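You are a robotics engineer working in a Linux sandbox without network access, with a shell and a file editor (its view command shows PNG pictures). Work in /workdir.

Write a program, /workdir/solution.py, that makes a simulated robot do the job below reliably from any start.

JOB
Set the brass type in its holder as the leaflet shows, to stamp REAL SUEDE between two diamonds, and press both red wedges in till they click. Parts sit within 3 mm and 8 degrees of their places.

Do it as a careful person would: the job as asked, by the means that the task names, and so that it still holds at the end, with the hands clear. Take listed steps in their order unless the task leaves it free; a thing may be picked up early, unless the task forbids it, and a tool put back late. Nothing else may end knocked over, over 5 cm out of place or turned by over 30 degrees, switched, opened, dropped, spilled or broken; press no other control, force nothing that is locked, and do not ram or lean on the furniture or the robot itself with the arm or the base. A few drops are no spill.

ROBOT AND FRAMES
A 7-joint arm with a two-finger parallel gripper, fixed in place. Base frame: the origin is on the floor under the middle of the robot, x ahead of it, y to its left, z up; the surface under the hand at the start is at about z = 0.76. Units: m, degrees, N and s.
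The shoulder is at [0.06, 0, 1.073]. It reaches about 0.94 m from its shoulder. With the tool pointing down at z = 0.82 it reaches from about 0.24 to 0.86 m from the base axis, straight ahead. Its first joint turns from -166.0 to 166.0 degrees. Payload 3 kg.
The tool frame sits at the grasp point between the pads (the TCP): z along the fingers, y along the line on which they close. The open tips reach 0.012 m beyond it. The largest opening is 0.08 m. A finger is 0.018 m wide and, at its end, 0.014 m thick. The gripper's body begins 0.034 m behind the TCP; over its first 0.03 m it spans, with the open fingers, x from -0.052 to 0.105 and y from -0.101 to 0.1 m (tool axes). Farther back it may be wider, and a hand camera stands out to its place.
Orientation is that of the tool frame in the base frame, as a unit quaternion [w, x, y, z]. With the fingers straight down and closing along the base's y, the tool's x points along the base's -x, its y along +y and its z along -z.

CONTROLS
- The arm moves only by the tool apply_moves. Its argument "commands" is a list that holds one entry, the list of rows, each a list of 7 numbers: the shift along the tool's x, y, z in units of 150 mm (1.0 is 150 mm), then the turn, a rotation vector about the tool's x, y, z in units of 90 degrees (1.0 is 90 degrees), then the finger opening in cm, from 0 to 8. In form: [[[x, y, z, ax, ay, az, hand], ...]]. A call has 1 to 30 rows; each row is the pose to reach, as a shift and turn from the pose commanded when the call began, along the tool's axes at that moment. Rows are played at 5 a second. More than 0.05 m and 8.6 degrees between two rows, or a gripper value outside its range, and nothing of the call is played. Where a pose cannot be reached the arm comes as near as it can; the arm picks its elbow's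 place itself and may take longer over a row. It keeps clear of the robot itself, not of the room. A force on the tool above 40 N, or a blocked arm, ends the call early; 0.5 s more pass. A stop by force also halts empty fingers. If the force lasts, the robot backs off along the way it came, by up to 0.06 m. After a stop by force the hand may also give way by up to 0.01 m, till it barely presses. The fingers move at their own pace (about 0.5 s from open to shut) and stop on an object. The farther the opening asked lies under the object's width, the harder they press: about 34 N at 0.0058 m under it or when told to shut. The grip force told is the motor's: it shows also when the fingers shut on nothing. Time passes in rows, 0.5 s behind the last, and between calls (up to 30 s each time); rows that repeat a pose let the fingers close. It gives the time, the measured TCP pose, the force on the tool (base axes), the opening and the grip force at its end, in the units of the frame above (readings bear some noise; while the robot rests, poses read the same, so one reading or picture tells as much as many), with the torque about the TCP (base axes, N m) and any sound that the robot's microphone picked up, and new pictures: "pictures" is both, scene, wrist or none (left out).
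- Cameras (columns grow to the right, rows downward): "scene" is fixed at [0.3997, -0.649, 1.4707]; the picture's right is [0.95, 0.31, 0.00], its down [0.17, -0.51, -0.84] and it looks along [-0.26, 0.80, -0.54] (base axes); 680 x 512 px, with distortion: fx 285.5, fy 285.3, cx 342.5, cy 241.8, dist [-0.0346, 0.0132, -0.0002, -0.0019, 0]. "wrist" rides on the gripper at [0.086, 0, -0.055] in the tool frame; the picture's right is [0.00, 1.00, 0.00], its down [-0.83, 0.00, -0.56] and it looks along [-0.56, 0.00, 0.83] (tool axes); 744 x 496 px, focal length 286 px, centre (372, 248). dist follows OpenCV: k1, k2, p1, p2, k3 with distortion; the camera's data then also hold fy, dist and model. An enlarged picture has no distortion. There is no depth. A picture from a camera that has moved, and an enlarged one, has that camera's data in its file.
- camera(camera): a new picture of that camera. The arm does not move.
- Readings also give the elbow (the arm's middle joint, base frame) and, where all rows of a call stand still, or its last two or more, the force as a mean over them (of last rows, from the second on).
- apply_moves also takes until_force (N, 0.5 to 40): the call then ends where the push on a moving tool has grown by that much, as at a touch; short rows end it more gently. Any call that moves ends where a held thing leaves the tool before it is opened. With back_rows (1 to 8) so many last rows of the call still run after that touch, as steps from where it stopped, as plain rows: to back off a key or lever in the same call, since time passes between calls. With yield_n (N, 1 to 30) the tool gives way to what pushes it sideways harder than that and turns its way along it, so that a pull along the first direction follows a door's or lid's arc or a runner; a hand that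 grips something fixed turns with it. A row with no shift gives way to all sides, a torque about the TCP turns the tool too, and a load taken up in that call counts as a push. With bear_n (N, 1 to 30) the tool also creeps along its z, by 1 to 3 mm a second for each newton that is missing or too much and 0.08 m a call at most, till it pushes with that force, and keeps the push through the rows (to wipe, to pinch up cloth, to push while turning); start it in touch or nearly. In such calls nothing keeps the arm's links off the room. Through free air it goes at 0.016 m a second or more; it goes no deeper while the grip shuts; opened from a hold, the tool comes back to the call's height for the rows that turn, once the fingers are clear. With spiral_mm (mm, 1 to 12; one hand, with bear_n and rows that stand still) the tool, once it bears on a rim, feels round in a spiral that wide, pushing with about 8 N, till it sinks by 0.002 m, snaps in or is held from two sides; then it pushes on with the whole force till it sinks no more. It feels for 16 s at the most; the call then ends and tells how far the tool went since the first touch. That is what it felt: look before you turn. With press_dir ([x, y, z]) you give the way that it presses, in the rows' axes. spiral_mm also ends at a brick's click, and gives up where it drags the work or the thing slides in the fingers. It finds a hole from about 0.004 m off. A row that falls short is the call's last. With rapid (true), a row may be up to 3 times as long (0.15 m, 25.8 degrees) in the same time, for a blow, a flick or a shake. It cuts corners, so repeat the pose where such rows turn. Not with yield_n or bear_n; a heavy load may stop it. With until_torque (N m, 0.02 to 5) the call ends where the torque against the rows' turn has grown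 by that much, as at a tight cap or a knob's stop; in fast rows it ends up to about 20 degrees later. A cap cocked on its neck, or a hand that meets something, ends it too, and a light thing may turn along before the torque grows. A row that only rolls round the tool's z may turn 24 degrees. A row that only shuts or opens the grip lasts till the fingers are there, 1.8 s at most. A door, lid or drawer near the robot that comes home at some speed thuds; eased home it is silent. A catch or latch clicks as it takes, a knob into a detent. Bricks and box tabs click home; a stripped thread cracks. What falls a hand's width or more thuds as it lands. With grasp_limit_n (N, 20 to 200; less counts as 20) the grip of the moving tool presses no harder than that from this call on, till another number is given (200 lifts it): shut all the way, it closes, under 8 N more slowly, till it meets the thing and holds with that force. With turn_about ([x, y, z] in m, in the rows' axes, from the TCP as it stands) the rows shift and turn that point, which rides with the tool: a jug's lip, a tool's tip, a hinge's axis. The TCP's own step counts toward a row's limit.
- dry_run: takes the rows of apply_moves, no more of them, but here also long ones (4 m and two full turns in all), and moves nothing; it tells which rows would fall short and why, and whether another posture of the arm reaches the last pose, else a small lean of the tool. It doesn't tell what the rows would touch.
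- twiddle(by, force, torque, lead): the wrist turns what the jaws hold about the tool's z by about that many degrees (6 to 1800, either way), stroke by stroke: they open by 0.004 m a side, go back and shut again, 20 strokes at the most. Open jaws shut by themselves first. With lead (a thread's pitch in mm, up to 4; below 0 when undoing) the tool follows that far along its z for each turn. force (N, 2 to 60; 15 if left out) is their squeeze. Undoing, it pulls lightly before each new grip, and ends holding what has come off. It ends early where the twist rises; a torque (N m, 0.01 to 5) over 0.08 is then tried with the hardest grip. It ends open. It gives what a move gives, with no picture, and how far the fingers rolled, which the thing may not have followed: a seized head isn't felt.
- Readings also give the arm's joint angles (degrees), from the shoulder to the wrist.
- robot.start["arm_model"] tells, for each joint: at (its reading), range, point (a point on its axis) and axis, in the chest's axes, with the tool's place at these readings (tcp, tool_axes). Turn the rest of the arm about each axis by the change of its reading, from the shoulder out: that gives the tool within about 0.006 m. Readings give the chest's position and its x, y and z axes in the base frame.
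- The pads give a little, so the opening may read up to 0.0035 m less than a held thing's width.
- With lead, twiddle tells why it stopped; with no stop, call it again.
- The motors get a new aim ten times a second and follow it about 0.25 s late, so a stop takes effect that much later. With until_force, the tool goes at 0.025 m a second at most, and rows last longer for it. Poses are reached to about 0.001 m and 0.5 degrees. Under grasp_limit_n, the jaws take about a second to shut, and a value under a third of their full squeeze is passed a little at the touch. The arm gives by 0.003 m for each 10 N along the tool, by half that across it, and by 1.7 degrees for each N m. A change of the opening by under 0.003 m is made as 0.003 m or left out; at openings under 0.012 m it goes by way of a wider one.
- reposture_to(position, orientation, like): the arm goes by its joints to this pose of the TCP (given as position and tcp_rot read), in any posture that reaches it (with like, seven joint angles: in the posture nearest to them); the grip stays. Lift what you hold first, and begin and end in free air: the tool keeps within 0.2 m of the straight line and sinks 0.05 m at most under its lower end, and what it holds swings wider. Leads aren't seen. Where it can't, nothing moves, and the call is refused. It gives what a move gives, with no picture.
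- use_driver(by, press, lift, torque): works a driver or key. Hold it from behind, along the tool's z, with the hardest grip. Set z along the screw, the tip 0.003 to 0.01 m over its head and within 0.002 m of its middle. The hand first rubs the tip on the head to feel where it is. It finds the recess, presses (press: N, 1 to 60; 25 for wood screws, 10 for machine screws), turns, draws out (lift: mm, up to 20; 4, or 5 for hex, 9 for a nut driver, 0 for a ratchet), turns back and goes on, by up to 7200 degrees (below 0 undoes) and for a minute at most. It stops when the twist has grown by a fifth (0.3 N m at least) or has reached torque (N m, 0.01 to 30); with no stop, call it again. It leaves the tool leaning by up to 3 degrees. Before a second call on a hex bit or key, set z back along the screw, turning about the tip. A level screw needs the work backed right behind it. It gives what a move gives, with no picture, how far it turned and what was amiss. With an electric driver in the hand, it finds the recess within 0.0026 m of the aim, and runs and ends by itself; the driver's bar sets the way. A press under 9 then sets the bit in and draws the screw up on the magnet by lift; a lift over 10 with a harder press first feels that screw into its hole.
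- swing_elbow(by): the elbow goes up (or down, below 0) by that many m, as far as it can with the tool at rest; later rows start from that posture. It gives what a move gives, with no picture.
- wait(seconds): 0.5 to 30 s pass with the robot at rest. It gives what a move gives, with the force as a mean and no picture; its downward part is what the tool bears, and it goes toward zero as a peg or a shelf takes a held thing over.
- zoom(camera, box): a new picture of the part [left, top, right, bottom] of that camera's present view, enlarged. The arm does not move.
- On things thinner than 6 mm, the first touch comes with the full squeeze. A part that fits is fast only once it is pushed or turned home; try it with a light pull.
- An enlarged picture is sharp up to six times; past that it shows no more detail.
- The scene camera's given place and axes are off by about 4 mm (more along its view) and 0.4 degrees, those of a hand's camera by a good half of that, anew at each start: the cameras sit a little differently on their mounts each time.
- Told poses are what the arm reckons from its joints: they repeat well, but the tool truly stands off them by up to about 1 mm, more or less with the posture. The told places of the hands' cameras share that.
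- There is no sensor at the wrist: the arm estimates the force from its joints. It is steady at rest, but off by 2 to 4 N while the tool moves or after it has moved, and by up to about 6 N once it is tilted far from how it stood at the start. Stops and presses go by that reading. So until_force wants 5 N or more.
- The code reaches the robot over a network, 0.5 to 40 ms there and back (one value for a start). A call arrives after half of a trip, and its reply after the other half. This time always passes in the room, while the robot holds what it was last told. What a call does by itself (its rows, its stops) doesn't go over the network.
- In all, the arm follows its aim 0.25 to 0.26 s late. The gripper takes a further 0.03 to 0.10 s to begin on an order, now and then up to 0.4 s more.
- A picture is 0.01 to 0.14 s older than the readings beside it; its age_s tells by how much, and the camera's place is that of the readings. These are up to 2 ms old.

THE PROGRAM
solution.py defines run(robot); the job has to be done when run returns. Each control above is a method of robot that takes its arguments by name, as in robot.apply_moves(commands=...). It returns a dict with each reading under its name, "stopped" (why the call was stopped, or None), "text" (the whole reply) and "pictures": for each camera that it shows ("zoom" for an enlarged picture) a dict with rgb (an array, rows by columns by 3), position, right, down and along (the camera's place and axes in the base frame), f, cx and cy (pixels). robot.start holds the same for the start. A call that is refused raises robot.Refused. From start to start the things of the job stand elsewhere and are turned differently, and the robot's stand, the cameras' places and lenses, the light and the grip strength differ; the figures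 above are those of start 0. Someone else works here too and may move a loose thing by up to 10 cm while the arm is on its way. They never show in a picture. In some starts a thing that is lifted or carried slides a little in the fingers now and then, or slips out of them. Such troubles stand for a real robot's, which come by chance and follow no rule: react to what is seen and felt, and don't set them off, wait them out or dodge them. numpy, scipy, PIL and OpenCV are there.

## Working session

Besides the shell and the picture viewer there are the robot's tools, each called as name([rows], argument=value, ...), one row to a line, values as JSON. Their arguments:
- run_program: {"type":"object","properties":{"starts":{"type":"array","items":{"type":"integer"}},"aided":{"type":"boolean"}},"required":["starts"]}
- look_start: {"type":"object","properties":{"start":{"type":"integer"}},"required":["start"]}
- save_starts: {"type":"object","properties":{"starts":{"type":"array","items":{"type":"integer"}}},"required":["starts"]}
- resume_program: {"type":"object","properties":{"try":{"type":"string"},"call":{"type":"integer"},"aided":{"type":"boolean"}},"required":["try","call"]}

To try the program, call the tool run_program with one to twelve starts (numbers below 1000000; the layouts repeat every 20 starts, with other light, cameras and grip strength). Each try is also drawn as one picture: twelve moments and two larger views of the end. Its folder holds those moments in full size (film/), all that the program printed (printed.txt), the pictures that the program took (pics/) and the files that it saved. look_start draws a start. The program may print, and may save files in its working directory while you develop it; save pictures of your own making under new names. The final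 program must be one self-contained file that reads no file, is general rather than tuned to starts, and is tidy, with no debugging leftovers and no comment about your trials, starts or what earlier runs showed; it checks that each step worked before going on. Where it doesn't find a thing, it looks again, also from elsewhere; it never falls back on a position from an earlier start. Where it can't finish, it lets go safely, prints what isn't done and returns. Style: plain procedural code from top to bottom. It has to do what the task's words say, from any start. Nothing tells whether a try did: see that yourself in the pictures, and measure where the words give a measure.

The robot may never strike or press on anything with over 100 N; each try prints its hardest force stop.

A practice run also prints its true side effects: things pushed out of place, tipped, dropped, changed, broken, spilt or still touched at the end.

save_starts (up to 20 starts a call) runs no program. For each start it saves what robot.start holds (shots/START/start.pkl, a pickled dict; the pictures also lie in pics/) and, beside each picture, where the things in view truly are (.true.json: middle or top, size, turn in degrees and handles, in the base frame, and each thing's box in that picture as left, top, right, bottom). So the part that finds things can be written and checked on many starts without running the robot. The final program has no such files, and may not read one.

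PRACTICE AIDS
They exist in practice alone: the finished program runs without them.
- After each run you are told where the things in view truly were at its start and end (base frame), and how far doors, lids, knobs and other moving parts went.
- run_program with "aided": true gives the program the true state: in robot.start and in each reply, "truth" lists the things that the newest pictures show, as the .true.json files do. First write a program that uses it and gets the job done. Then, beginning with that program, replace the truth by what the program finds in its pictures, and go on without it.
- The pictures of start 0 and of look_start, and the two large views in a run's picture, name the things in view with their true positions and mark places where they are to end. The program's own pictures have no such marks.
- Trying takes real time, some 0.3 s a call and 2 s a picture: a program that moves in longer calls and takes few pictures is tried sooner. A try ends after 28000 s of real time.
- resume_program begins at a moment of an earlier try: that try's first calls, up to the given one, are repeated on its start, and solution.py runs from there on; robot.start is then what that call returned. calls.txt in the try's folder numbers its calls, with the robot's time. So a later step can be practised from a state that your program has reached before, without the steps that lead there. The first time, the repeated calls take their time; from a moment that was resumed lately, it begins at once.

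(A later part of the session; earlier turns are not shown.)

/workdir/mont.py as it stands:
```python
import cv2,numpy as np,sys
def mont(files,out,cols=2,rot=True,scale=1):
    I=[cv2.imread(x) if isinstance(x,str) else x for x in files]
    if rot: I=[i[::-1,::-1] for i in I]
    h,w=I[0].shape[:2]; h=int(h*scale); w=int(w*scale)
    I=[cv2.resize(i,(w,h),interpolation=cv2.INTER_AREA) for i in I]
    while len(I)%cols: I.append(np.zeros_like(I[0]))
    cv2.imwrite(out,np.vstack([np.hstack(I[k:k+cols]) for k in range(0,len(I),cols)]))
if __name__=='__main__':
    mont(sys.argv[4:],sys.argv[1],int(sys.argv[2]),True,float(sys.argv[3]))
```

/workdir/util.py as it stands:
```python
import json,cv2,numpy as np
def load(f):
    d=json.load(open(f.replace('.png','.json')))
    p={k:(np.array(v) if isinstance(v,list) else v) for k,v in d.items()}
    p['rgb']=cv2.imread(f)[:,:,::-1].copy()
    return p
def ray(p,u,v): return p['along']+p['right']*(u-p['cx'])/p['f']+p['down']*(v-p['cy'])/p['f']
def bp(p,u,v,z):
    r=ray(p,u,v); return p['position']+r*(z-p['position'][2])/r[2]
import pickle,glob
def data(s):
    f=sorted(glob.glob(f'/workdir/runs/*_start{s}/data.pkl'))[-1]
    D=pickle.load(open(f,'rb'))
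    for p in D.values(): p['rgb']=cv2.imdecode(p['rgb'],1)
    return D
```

run_program(starts=[22,23,24,25,26,28,29,31,34,35,36,37], aided=true)

```text
start 22: the program ran to its end; ended at 37 s after 31 calls; force stops 0; side effects: none; picture: runs/008_start22/film.png
truly, at the start (base frame, m): diamond type middle [0.315, 0.708, 0.781], turned -45.0 degrees; letter r type middle [0.501, 0.334, 0.781], turned -45.0 degrees; letter e type middle [0.221, 0.614, 0.781], turned -45.0 degrees; letter a type middle [0.188, 0.713, 0.781], turned -168.0 degrees; letter l type middle [0.345, 0.677, 0.781], turned -45.0 degrees; blank spacer middle [0.686, 0.387, 0.778], turned -14.0 degrees; letter s type middle [0.548, 0.381, 0.781], turned -45.0 degrees; letter u type middle [0.267, 0.646, 0.781], turned 18.0 degrees; letter e type middle [0.238, 0.692, 0.781], turned -45.0 degrees; letter d type middle [0.46, 0.359, 0.781], turned 145.0 degrees; letter e type middle [0.575, 0.426, 0.781], turned 47.0 degrees; diamond type middle [0.564, 0.458, 0.781], turned -45.0 degrees; red locking wedge middle [0.298, 0.631, 0.779], turned -45.0 degrees; red locking wedge middle [0.609, 0.32, 0.779], turned -45.0 degrees; letter o type middle [0.562, 0.274, 0.781], turned -45.0 degrees; letter f type middle [0.578, 0.351, 0.781], turned -45.0 degrees
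truly, at the end (base frame, m): diamond type middle [0.315, 0.708, 0.781], turned -45.0 degrees; letter r type middle [0.501, 0.334, 0.781], turned -45.0 degrees; letter e type middle [0.221, 0.614, 0.781], turned -45.0 degrees; letter a type middle [0.188, 0.713, 0.781], turned -168.0 degrees; letter l type middle [0.345, 0.677, 0.781], turned -45.0 degrees; blank spacer middle [0.686, 0.387, 0.778], turned -14.0 degrees; letter s type middle [0.548, 0.381, 0.781], turned -45.0 degrees; letter u type middle [0.267, 0.646, 0.781], turned 18.0 degrees; letter e type middle [0.238, 0.692, 0.781], turned -45.0 degrees; letter d type middle [0.46, 0.359, 0.781], turned 145.0 degrees; letter e type middle [0.575, 0.426, 0.781], turned 47.0 degrees; diamond type middle [0.564, 0.458, 0.781], turned -45.0 degrees; red locking wedge middle [0.298, 0.631, 0.779], turned -45.0 degrees; red locking wedge middle [0.609, 0.32, 0.779], turned -45.0 degrees; type board middle [0.408, 0.521, 0.764], turned -45.0 degrees; letter b type middle [0.252, 0.584, 0.781], turned -45.0 degrees

start 23: the program ran to its end; ended at 37 s after 31 calls; force stops 0; side effects: none; picture: runs/008_start23/film.png
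truly, at the start (base frame, m): diamond type middle [0.18, 0.629, 0.781], turned -85.0 degrees; letter r type middle [0.36, 0.264, 0.781], turned -45.0 degrees; letter e type middle [0.098, 0.55, 0.781], turned 56.0 degrees; letter a type middle [0.085, 0.651, 0.781], turned -55.0 degrees; letter l type middle [0.204, 0.607, 0.781], turned -45.0 degrees; blank spacer middle [0.323, 0.221, 0.768], turned 136.0 degrees; letter s type middle [0.407, 0.31, 0.781], turned -45.0 degrees; letter u type middle [0.127, 0.59, 0.781], turned -45.0 degrees; letter e type middle [0.096, 0.621, 0.781], turned -45.0 degrees; letter d type middle [0.33, 0.294, 0.781], turned -45.0 degrees; letter e type middle [0.453, 0.357, 0.781], turned -45.0 degrees; diamond type middle [0.423, 0.387, 0.781], turned -45.0 degrees; red locking wedge middle [0.157, 0.56, 0.779], turned -45.0 degrees; red locking wedge middle [0.467, 0.25, 0.779], turned -45.0 degrees; letter o type middle [0.421, 0.203, 0.781], turned -45.0 degrees; letter f type middle [0.437, 0.28, 0.781], turned -45.0 degrees
truly, at the end (base frame, m): diamond type middle [0.18, 0.629, 0.781], turned -85.0 degrees; letter r type middle [0.36, 0.264, 0.781], turned -45.0 degrees; letter e type middle [0.098, 0.55, 0.781], turned 56.0 degrees; letter a type middle [0.085, 0.651, 0.781], turned -55.0 degrees; letter l type middle [0.204, 0.607, 0.781], turned -45.0 degrees; blank spacer middle [0.323, 0.221, 0.768], turned 136.0 degrees; letter s type middle [0.407, 0.31, 0.781], turned -45.0 degrees; letter u type middle [0.127, 0.59, 0.781], turned -45.0 degrees; letter e type middle [0.096, 0.621, 0.781], turned -45.0 degrees; letter d type middle [0.33, 0.294, 0.781], turned -45.0 degrees; letter e type middle [0.453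, 0.357, 0.781], turned -45.0 degrees; diamond type middle [0.423, 0.387, 0.781], turned -45.0 degrees; red locking wedge middle [0.157, 0.56, 0.779], turned -45.0 degrees; red locking wedge middle [0.467, 0.25, 0.779], turned -45.0 degrees; type board middle [0.267, 0.45, 0.764], turned -45.0 degrees; type holder middle [0.262, 0.446, 0.781], turned -45.0 degrees

start 24: the program ran to its end; ended at 40 s after 31 calls; force stops 0; side effects: none; picture: runs/008_start24/film.png
truly, at the start (base frame, m): diamond type middle [0.304, 0.704, 0.781], turned -174.0 degrees; letter r type middle [0.511, 0.346, 0.781], turned -62.0 degrees; letter e type middle [0.221, 0.614, 0.781], turned -45.0 degrees; letter a type middle [0.22, 0.729, 0.781], turned -168.0 degrees; letter l type middle [0.35, 0.657, 0.781], turned -147.0 degrees; blank spacer middle [0.682, 0.341, 0.766], turned -44.0 degrees; letter s type middle [0.548, 0.381, 0.781], turned -45.0 degrees; letter u type middle [0.268, 0.661, 0.781], turned -45.0 degrees; letter e type middle [0.238, 0.692, 0.781], turned -45.0 degrees; letter d type middle [0.471, 0.365, 0.781], turned -45.0 degrees; letter e type middle [0.586, 0.436, 0.781], turned 67.0 degrees; diamond type middle [0.564, 0.458, 0.781], turned -45.0 degrees; red locking wedge middle [0.298, 0.631, 0.779], turned -45.0 degrees; red locking wedge middle [0.609, 0.32, 0.779], turned -45.0 degrees; type holder middle [0.404, 0.517, 0.781], turned -45.0 degrees; type board middle [0.408, 0.521, 0.764], turned -45.0 degrees
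truly, at the end (base frame, m): letter r type middle [0.511, 0.346, 0.781], turned -62.0 degrees; letter e type middle [0.221, 0.614, 0.781], turned -45.0 degrees; letter l type middle [0.35, 0.657, 0.781], turned -147.0 degrees; blank spacer middle [0.682, 0.341, 0.766], turned -44.0 degrees; letter s type middle [0.548, 0.381, 0.781], turned -45.0 degrees; letter u type middle [0.268, 0.661, 0.781], turned -45.0 degrees; letter e type middle [0.238, 0.692, 0.781], turned -45.0 degrees; letter d type middle [0.471, 0.365, 0.781], turned -45.0 degrees; letter e type middle [0.586, 0.436, 0.781], turned 67.0 degrees; diamond type middle [0.564, 0.458, 0.781], turned -45.0 degrees; red locking wedge middle [0.298, 0.631, 0.779], turned -45.0 degrees; red locking wedge middle [0.609, 0.32, 0.779], turned -45.0 degrees; type board middle [0.408, 0.521, 0.764], turned -45.0 degrees; type holder middle [0.404, 0.517, 0.781], turned -45.0 degrees; letter b type middle [0.252, 0.584, 0.781], turned -45.0 degrees; letter p type middle [0.518, 0.412, 0.781], turned -45.0 degrees

start 25: the program ran to its end; ended at 38 s after 31 calls; force stops 0; side effects: none; picture: runs/008_start25/film.png
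truly, at the start (base frame, m): diamond type middle [0.314, 0.567, 0.781], turned -45.0 degrees; letter r type middle [0.508, 0.184, 0.781], turned 53.0 degrees; letter e type middle [0.221, 0.473, 0.781], turned -45.0 degrees; letter a type middle [0.17, 0.614, 0.766], turned -47.0 degrees; letter l type middle [0.345, 0.536, 0.781], turned -45.0 degrees; blank spacer middle [0.667, 0.256, 0.778], turned -11.0 degrees; letter s type middle [0.548, 0.24, 0.781], turned -45.0 degrees; letter u type middle [0.268, 0.52, 0.781], turned -45.0 degrees; letter e type middle [0.237, 0.55, 0.781], turned -45.0 degrees; letter d type middle [0.484, 0.227, 0.781], turned 146.0 degrees; letter e type middle [0.587, 0.269, 0.781], turned 143.0 degrees; diamond type middle [0.564, 0.317, 0.781], turned -45.0 degrees; red locking wedge middle [0.298, 0.489, 0.779], turned -45.0 degrees; red locking wedge middle [0.609, 0.179, 0.779], turned -45.0 degrees; letter b type middle [0.252, 0.443, 0.781], turned -45.0 degrees; type holder middle [0.404, 0.376, 0.781], turned -45.0 degrees
truly, at the end (base frame, m): diamond type middle [0.314, 0.567, 0.781], turned -45.0 degrees; letter r type middle [0.508, 0.184, 0.781], turned 53.0 degrees; letter e type middle [0.221, 0.473, 0.781], turned -45.0 degrees; letter a type middle [0.17, 0.614, 0.766], turned -47.0 degrees; letter l type middle [0.345, 0.536, 0.781], turned -45.0 degrees; blank spacer middle [0.667, 0.256, 0.778], turned -11.0 degrees; letter s type middle [0.548, 0.24, 0.781], turned -45.0 degrees; letter u type middle [0.268, 0.52, 0.781], turned -45.0 degrees; letter e type middle [0.237, 0.55, 0.781], turned -45.0 degrees; letter d type middle [0.484, 0.227, 0.781], turned 146.0 degrees; letter e type middle [0.587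, 0.269, 0.781], turned 143.0 degrees; diamond type middle [0.564, 0.317, 0.781], turned -45.0 degrees; red locking wedge middle [0.298, 0.489, 0.779], turned -45.0 degrees; red locking wedge middle [0.609, 0.179, 0.779], turned -45.0 degrees; type board middle [0.408, 0.38, 0.764], turned -45.0 degrees; type holder middle [0.404, 0.376, 0.781], turned -45.0 degrees

start 26: the program ran to its end; ended at 40 s after 31 calls; force stops 0; side effects: none; picture: runs/008_start26/film.png
truly, at the start (base frame, m): diamond type middle [0.244, 0.708, 0.781], turned -45.0 degrees; letter r type middle [0.415, 0.333, 0.781], turned 108.0 degrees; letter e type middle [0.15, 0.615, 0.781], turned -45.0 degrees; letter a type middle [0.136, 0.722, 0.781], turned -45.0 degrees; letter l type middle [0.274, 0.678, 0.781], turned -45.0 degrees; blank spacer middle [0.419, 0.609, 0.766], turned 162.0 degrees; letter s type middle [0.477, 0.381, 0.781], turned -45.0 degrees; letter u type middle [0.197, 0.661, 0.781], turned -45.0 degrees; letter e type middle [0.167, 0.692, 0.781], turned -45.0 degrees; letter d type middle [0.4, 0.365, 0.781], turned -45.0 degrees; letter e type middle [0.524, 0.428, 0.781], turned -45.0 degrees; diamond type middle [0.509, 0.467, 0.781], turned 46.0 degrees; red locking wedge middle [0.227, 0.631, 0.779], turned -45.0 degrees; red locking wedge middle [0.538, 0.321, 0.779], turned -45.0 degrees; letter b type middle [0.181, 0.584, 0.781], turned -45.0 degrees
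truly, at the end (base frame, m): diamond type middle [0.244, 0.708, 0.781], turned -45.0 degrees; letter r type middle [0.415, 0.333, 0.781], turned 108.0 degrees; letter e type middle [0.15, 0.615, 0.781], turned -45.0 degrees; letter a type middle [0.136, 0.722, 0.781], turned -45.0 degrees; letter l type middle [0.274, 0.678, 0.781], turned -45.0 degrees; blank spacer middle [0.419, 0.609, 0.766], turned 162.0 degrees; letter s type middle [0.477, 0.381, 0.781], turned -45.0 degrees; letter u type middle [0.197, 0.661, 0.781], turned -45.0 degrees; letter e type middle [0.167, 0.692, 0.781], turned -45.0 degrees; letter d type middle [0.4, 0.365, 0.781], turned -45.0 degrees; letter e type middle [0.524, 0.428, 0.781], turned -45.0 degrees; diamond type middle [0.509, 0.467, 0.781], turned 46.0 degrees; red locking wedge middle [0.227, 0.631, 0.779], turned -45.0 degrees; red locking wedge middle [0.538, 0.321, 0.779], turned -45.0 degrees; type board middle [0.337, 0.521, 0.764], turned -45.0 degrees; type holder middle [0.333, 0.517, 0.781], turned -45.0 degrees

start 28: the program ran to its end; ended at 37 s after 31 calls; force stops 0; side effects: none; picture: runs/008_start28/film.png
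truly, at the start (base frame, m): diamond type middle [0.289, 0.607, 0.781], turned 89.0 degrees; letter r type middle [0.486, 0.227, 0.781], turned -62.0 degrees; letter e type middle [0.186, 0.508, 0.781], turned -45.0 degrees; letter a type middle [0.172, 0.616, 0.781], turned -45.0 degrees; letter l type middle [0.31, 0.571, 0.781], turned -45.0 degrees; blank spacer middle [0.444, 0.517, 0.766], turned -55.0 degrees; letter s type middle [0.513, 0.275, 0.781], turned -45.0 degrees; letter u type middle [0.233, 0.555, 0.781], turned -45.0 degrees; letter e type middle [0.202, 0.585, 0.781], turned -45.0 degrees; letter d type middle [0.455, 0.25, 0.781], turned 62.0 degrees; letter e type middle [0.559, 0.322, 0.781], turned -45.0 degrees; diamond type middle [0.529, 0.352, 0.781], turned -45.0 degrees; red locking wedge middle [0.263, 0.525, 0.779], turned -45.0 degrees; red locking wedge middle [0.57, 0.232, 0.777], turned -58.0 degrees; letter b type middle [0.216, 0.478, 0.781], turned -45.0 degrees; type board middle [0.373, 0.415, 0.764], turned -45.0 degrees
truly, at the end (base frame, m): diamond type middle [0.289, 0.607, 0.781], turned 89.0 degrees; letter r type middle [0.486, 0.227, 0.781], turned -62.0 degrees; letter e type middle [0.186, 0.508, 0.781], turned -45.0 degrees; letter a type middle [0.172, 0.616, 0.781], turned -45.0 degrees; letter l type middle [0.31, 0.571, 0.781], turned -45.0 degrees; blank spacer middle [0.444, 0.517, 0.766], turned -55.0 degrees; letter s type middle [0.513, 0.275, 0.781], turned -45.0 degrees; letter u type middle [0.233, 0.555, 0.781], turned -45.0 degrees; letter e type middle [0.202, 0.585, 0.781], turned -45.0 degrees; letter d type middle [0.455, 0.25, 0.781], turned 62.0 degrees; letter e type middle [0.559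, 0.322, 0.781], turned -45.0 degrees; diamond type middle [0.529, 0.352, 0.781], turned -45.0 degrees; red locking wedge middle [0.263, 0.525, 0.779], turned -45.0 degrees; red locking wedge middle [0.57, 0.232, 0.777], turned -58.0 degrees; type board middle [0.373, 0.415, 0.764], turned -45.0 degrees; type holder middle [0.368, 0.411, 0.781], turned -45.0 degrees

start 29: the program ran to its end; ended at 38 s after 31 calls; force stops 0; side effects: none; picture: runs/008_start29/film.png
truly, at the start (base frame, m): letter r type middle [0.466, 0.37, 0.781], turned -45.0 degrees; blank spacer middle [0.319, 0.43, 0.768], turned 113.0 degrees; letter s type middle [0.512, 0.417, 0.781], turned -45.0 degrees; letter d type middle [0.435, 0.4, 0.781], turned -45.0 degrees; letter e type middle [0.559, 0.463, 0.781], turned -45.0 degrees; diamond type middle [0.529, 0.494, 0.781], turned -45.0 degrees; red locking wedge middle [0.573, 0.356, 0.779], turned -45.0 degrees; letter o type middle [0.527, 0.309, 0.781], turned -45.0 degrees; letter f type middle [0.543, 0.386, 0.781], turned -45.0 degrees; letter p type middle [0.482, 0.447, 0.781], turned -45.0 degrees; type board middle [0.372, 0.557, 0.764], turned -45.0 degrees; type holder middle [0.368, 0.552, 0.781], turned -45.0 degrees; type leaflet middle [0.817, 0.184, 0.893], turned -45.0 degrees
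truly, at the end (base frame, m): diamond type middle [0.283, 0.758, 0.781], turned 5.0 degrees; letter r type middle [0.466, 0.37, 0.781], turned -45.0 degrees; letter e type middle [0.186, 0.65, 0.781], turned -45.0 degrees; letter a type middle [0.147, 0.808, 0.768], turned 40.0 degrees; letter l type middle [0.318, 0.71, 0.781], turned 75.0 degrees; blank spacer middle [0.319, 0.43, 0.768], turned 113.0 degrees; letter s type middle [0.512, 0.417, 0.781], turned -45.0 degrees; letter u type middle [0.232, 0.697, 0.781], turned -45.0 degrees; letter e type middle [0.202, 0.727, 0.781], turned -45.0 degrees; letter d type middle [0.435, 0.4, 0.781], turned -45.0 degrees; letter e type middle [0.559, 0.463, 0.781], turned -45.0 degrees; diamond type middle [0.529, 0.494, 0.781], turned -45.0 degrees; red locking wedge middle [0.263, 0.666, 0.779], turned -45.0 degrees; red locking wedge middle [0.573, 0.356, 0.779], turned -45.0 degrees; type board middle [0.372, 0.557, 0.764], turned -45.0 degrees; type holder middle [0.368, 0.552, 0.781], turned -45.0 degrees

start 31: the program ran to its end; ended at 38 s after 31 calls; force stops 0; side effects: none; picture: runs/008_start31/film.png
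truly, at the start (base frame, m): diamond type middle [0.244, 0.708, 0.781], turned -45.0 degrees; letter r type middle [0.431, 0.334, 0.781], turned -45.0 degrees; letter e type middle [0.165, 0.615, 0.781], turned -53.0 degrees; letter a type middle [0.136, 0.722, 0.781], turned -45.0 degrees; letter l type middle [0.274, 0.677, 0.781], turned -45.0 degrees; blank spacer middle [0.537, 0.493, 0.766], turned 40.0 degrees; letter s type middle [0.477, 0.381, 0.781], turned -45.0 degrees; letter u type middle [0.197, 0.661, 0.781], turned -45.0 degrees; letter e type middle [0.167, 0.692, 0.781], turned -45.0 degrees; letter d type middle [0.4, 0.365, 0.781], turned -45.0 degrees; letter e type middle [0.508, 0.418, 0.781], turned -98.0 degrees; diamond type middle [0.494, 0.458, 0.781], turned -45.0 degrees; red locking wedge middle [0.228, 0.631, 0.779], turned -45.0 degrees; red locking wedge middle [0.561, 0.32, 0.777], turned -17.0 degrees; letter p type middle [0.447, 0.412, 0.781], turned -45.0 degrees; letter f type middle [0.508, 0.351, 0.781], turned -45.0 degrees
truly, at the end (base frame, m): diamond type middle [0.244, 0.708, 0.781], turned -45.0 degrees; letter r type middle [0.431, 0.334, 0.781], turned -45.0 degrees; letter e type middle [0.165, 0.615, 0.781], turned -53.0 degrees; letter a type middle [0.136, 0.722, 0.781], turned -45.0 degrees; letter l type middle [0.274, 0.677, 0.781], turned -45.0 degrees; blank spacer middle [0.537, 0.493, 0.766], turned 40.0 degrees; letter s type middle [0.477, 0.381, 0.781], turned -45.0 degrees; letter u type middle [0.197, 0.661, 0.781], turned -45.0 degrees; letter e type middle [0.167, 0.692, 0.781], turned -45.0 degrees; letter d type middle [0.4, 0.365, 0.781], turned -45.0 degrees; letter e type middle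 [0.508, 0.418, 0.781], turned -98.0 degrees; diamond type middle [0.494, 0.458, 0.781], turned -45.0 degrees; red locking wedge middle [0.228, 0.631, 0.779], turned -45.0 degrees; red locking wedge middle [0.561, 0.32, 0.777], turned -17.0 degrees; type board middle [0.337, 0.521, 0.764], turned -45.0 degrees; letter b type middle [0.181, 0.584, 0.781], turned -45.0 degrees

start 34: the program ran to its end; ended at 37 s after 31 calls; force stops 0; side effects: none; picture: runs/008_start34/film.png
truly, at the start (base frame, m): diamond type middle [0.223, 0.634, 0.781], turned 91.0 degrees; letter r type middle [0.431, 0.264, 0.781], turned -45.0 degrees; letter e type middle [0.151, 0.544, 0.781], turned -45.0 degrees; letter a type middle [0.136, 0.651, 0.781], turned -45.0 degrees; letter l type middle [0.274, 0.607, 0.781], turned -45.0 degrees; blank spacer middle [0.636, 0.315, 0.769], turned 175.0 degrees; letter s type middle [0.477, 0.31, 0.781], turned -45.0 degrees; letter u type middle [0.197, 0.59, 0.781], turned -45.0 degrees; letter e type middle [0.167, 0.621, 0.781], turned -45.0 degrees; letter d type middle [0.4, 0.294, 0.781], turned -45.0 degrees; letter e type middle [0.524, 0.357, 0.781], turned -45.0 degrees; diamond type middle [0.494, 0.387, 0.781], turned -45.0 degrees; red locking wedge middle [0.228, 0.56, 0.779], turned -45.0 degrees; red locking wedge middle [0.538, 0.25, 0.779], turned -45.0 degrees; letter p type middle [0.447, 0.341, 0.781], turned -45.0 degrees; letter f type middle [0.508, 0.28, 0.781], turned -45.0 degrees
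truly, at the end (base frame, m): diamond type middle [0.223, 0.634, 0.781], turned 91.0 degrees; letter r type middle [0.431, 0.264, 0.781], turned -45.0 degrees; letter e type middle [0.151, 0.544, 0.781], turned -45.0 degrees; letter a type middle [0.136, 0.651, 0.781], turned -45.0 degrees; letter l type middle [0.274, 0.607, 0.781], turned -45.0 degrees; blank spacer middle [0.636, 0.315, 0.769], turned 175.0 degrees; letter s type middle [0.477, 0.31, 0.781], turned -45.0 degrees; letter u type middle [0.197, 0.59, 0.781], turned -45.0 degrees; letter e type middle [0.167, 0.621, 0.781], turned -45.0 degrees; letter d type middle [0.4, 0.294, 0.781], turned -45.0 degrees; letter e type middle [0.524, 0.357, 0.781], turned -45.0 degrees; diamond type middle [0.494, 0.387, 0.781], turned -45.0 degrees; red locking wedge middle [0.228, 0.56, 0.779], turned -45.0 degrees; red locking wedge middle [0.538, 0.25, 0.779], turned -45.0 degrees; type board middle [0.337, 0.45, 0.764], turned -45.0 degrees; letter b type middle [0.181, 0.513, 0.781], turned -45.0 degrees

start 35: the program ran to its end; ended at 39 s after 31 calls; force stops 0; side effects: none; picture: runs/008_start35/film.png
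truly, at the start (base frame, m): diamond type middle [0.202, 0.655, 0.781], turned 126.0 degrees; letter r type middle [0.406, 0.31, 0.781], turned 99.0 degrees; letter e type middle [0.115, 0.579, 0.781], turned -45.0 degrees; letter a type middle [0.106, 0.703, 0.781], turned -41.0 degrees; letter l type middle [0.239, 0.642, 0.781], turned -45.0 degrees; blank spacer middle [0.409, 0.203, 0.766], turned -103.0 degrees; letter s type middle [0.442, 0.346, 0.781], turned -45.0 degrees; letter u type middle [0.162, 0.626, 0.781], turned -45.0 degrees; letter e type middle [0.136, 0.669, 0.781], turned 77.0 degrees; letter d type middle [0.356, 0.339, 0.781], turned -132.0 degrees; letter e type middle [0.489, 0.392, 0.781], turned -45.0 degrees; diamond type middle [0.458, 0.423, 0.781], turned -45.0 degrees; red locking wedge middle [0.192, 0.595, 0.779], turned -45.0 degrees; red locking wedge middle [0.503, 0.285, 0.779], turned -45.0 degrees; letter p type middle [0.412, 0.376, 0.781], turned -45.0 degrees; letter f type middle [0.472, 0.315, 0.781], turned -45.0 degrees
truly, at the end (base frame, m): diamond type middle [0.202, 0.655, 0.781], turned 126.0 degrees; letter r type middle [0.406, 0.31, 0.781], turned 99.0 degrees; letter e type middle [0.115, 0.579, 0.781], turned -45.0 degrees; letter a type middle [0.106, 0.703, 0.781], turned -41.0 degrees; letter l type middle [0.239, 0.642, 0.781], turned -45.0 degrees; blank spacer middle [0.409, 0.203, 0.766], turned -103.0 degrees; letter s type middle [0.442, 0.346, 0.781], turned -45.0 degrees; letter u type middle [0.162, 0.626, 0.781], turned -45.0 degrees; letter e type middle [0.136, 0.669, 0.781], turned 77.0 degrees; letter d type middle [0.356, 0.339, 0.781], turned -132.0 degrees; letter e type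 middle [0.489, 0.392, 0.781], turned -45.0 degrees; diamond type middle [0.458, 0.423, 0.781], turned -45.0 degrees; red locking wedge middle [0.192, 0.595, 0.779], turned -45.0 degrees; red locking wedge middle [0.503, 0.285, 0.779], turned -45.0 degrees; type board middle [0.302, 0.486, 0.764], turned -45.0 degrees; letter b type middle [0.146, 0.549, 0.781], turned -45.0 degrees

start 36: the program ran to its end; ended at 36 s after 31 calls; force stops 0; side effects: none; picture: runs/008_start36/film.png
truly, at the start (base frame, m): diamond type middle [0.279, 0.531, 0.781], turned -45.0 degrees; letter r type middle [0.466, 0.158, 0.781], turned -45.0 degrees; letter e type middle [0.186, 0.462, 0.781], turned -106.0 degrees; letter a type middle [0.172, 0.545, 0.781], turned -45.0 degrees; letter l type middle [0.31, 0.501, 0.781], turned -45.0 degrees; blank spacer middle [0.631, 0.231, 0.778], turned -108.0 degrees; letter s type middle [0.513, 0.204, 0.781], turned -45.0 degrees; letter u type middle [0.233, 0.484, 0.781], turned -45.0 degrees; letter e type middle [0.202, 0.515, 0.781], turned -45.0 degrees; letter d type middle [0.436, 0.188, 0.781], turned -45.0 degrees; letter e type middle [0.559, 0.251, 0.781], turned -45.0 degrees; diamond type middle [0.542, 0.288, 0.781], turned 83.0 degrees; red locking wedge middle [0.263, 0.454, 0.779], turned -45.0 degrees; red locking wedge middle [0.577, 0.164, 0.777], turned 148.0 degrees; letter o type middle [0.527, 0.097, 0.781], turned -45.0 degrees; letter p type middle [0.482, 0.235, 0.781], turned -45.0 degrees
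truly, at the end (base frame, m): diamond type middle [0.279, 0.531, 0.781], turned -45.0 degrees; letter e type middle [0.186, 0.462, 0.781], turned -106.0 degrees; letter a type middle [0.172, 0.545, 0.781], turned -45.0 degrees; letter l type middle [0.31, 0.501, 0.781], turned -45.0 degrees; blank spacer middle [0.631, 0.231, 0.778], turned -108.0 degrees; letter u type middle [0.233, 0.484, 0.781], turned -45.0 degrees; letter e type middle [0.202, 0.515, 0.781], turned -45.0 degrees; letter e type middle [0.559, 0.251, 0.781], turned -45.0 degrees; diamond type middle [0.542, 0.288, 0.781], turned 83.0 degrees; red locking wedge middle [0.263, 0.454, 0.779], turned -45.0 degrees; red locking wedge middle [0.577, 0.164, 0.777], turned 148.0 degrees; type board middle [0.373, 0.344, 0.764], turned -45.0 degrees; type holder middle [0.368, 0.34, 0.781], turned -45.0 degrees; letter b type middle [0.216, 0.407, 0.781], turned -45.0 degrees; letter o type middle [0.527, 0.097, 0.781], turned -45.0 degrees; cobbler's hammer middle [0.706, 0.407, 0.774], turned -84.0 degrees

start 37: the program ran to its end; ended at 40 s after 31 calls; force stops 0; side effects: none; picture: runs/008_start37/film.png
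truly, at the start (base frame, m): diamond type middle [0.279, 0.602, 0.781], turned -45.0 degrees; letter r type middle [0.485, 0.231, 0.781], turned 43.0 degrees; letter e type middle [0.203, 0.513, 0.781], turned 45.0 degrees; letter a type middle [0.172, 0.616, 0.781], turned -45.0 degrees; letter l type middle [0.309, 0.571, 0.781], turned -45.0 degrees; blank spacer middle [0.313, 0.335, 0.778], turned 7.0 degrees; letter s type middle [0.528, 0.284, 0.781], turned 130.0 degrees; letter u type middle [0.255, 0.554, 0.781], turned 120.0 degrees; letter e type middle [0.202, 0.586, 0.781], turned -45.0 degrees; letter d type middle [0.451, 0.27, 0.781], turned -170.0 degrees; letter e type middle [0.571, 0.327, 0.781], turned -10.0 degrees; diamond type middle [0.529, 0.352, 0.781], turned -45.0 degrees; red locking wedge middle [0.282, 0.52, 0.777], turned 153.0 degrees; red locking wedge middle [0.573, 0.214, 0.779], turned -45.0 degrees; letter b type middle [0.216, 0.478, 0.781], turned -45.0 degrees; type board middle [0.372, 0.415, 0.764], turned -45.0 degrees
truly, at the end (base frame, m): diamond type middle [0.279, 0.602, 0.781], turned -45.0 degrees; letter r type middle [0.485, 0.231, 0.781], turned 43.0 degrees; letter e type middle [0.203, 0.513, 0.781], turned 45.0 degrees; letter a type middle [0.172, 0.616, 0.781], turned -45.0 degrees; letter l type middle [0.309, 0.571, 0.781], turned -45.0 degrees; blank spacer middle [0.313, 0.335, 0.778], turned 7.0 degrees; letter s type middle [0.528, 0.284, 0.781], turned 130.0 degrees; letter u type middle [0.255, 0.554, 0.781], turned 120.0 degrees; letter e type middle [0.202, 0.586, 0.781], turned -45.0 degrees; letter d type middle [0.451, 0.27, 0.781], turned -170.0 degrees; letter e type middle [0.571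, 0.327, 0.781], turned -10.0 degrees; diamond type middle [0.529, 0.352, 0.781], turned -45.0 degrees; red locking wedge middle [0.282, 0.52, 0.777], turned 153.0 degrees; red locking wedge middle [0.573, 0.214, 0.779], turned -45.0 degrees; type board middle [0.372, 0.415, 0.764], turned -45.0 degrees; type holder middle [0.368, 0.411, 0.781], turned -45.0 degrees
```

```bash
cd /workdir
python3 - <<'E'
from util import *
from mont import mont
S=[20,21,22,23,24,25,26,28,29,31,34,35,36,37]
R2=np.array([[1,-1],[1,1]])/2**.5
A=[];B=[]
for s in S:
  D=data(s)
  T={t['name']:t for p in D.values() for t in p['truth']}
  h=np.array(T['type holder']['centre'][:2])
  print(s,[(n,(R2@(np.array(t['centre'][:2])-h)*1000).round(),t['centre'][2],t['size'],t['yaw']+45) for n,t in T.items() if not any(k in n for k in('letter','diamond','wedge','spacer','holder','board'))])
  A.append(D['wide2']['rgb'][:330,:620,::-1])
mont(A,'/tmp/a.png',3,True,0.85)
E
```

```text
20 []
21 []
22 []
23 []
24 []
25 []
26 []
28 []
29 [('type leaflet', array([578.,  57.]), 0.893, [0.42, 0.193, 0.265], 0.0)]
31 []
34 []
35 []
36 []
37 []
```

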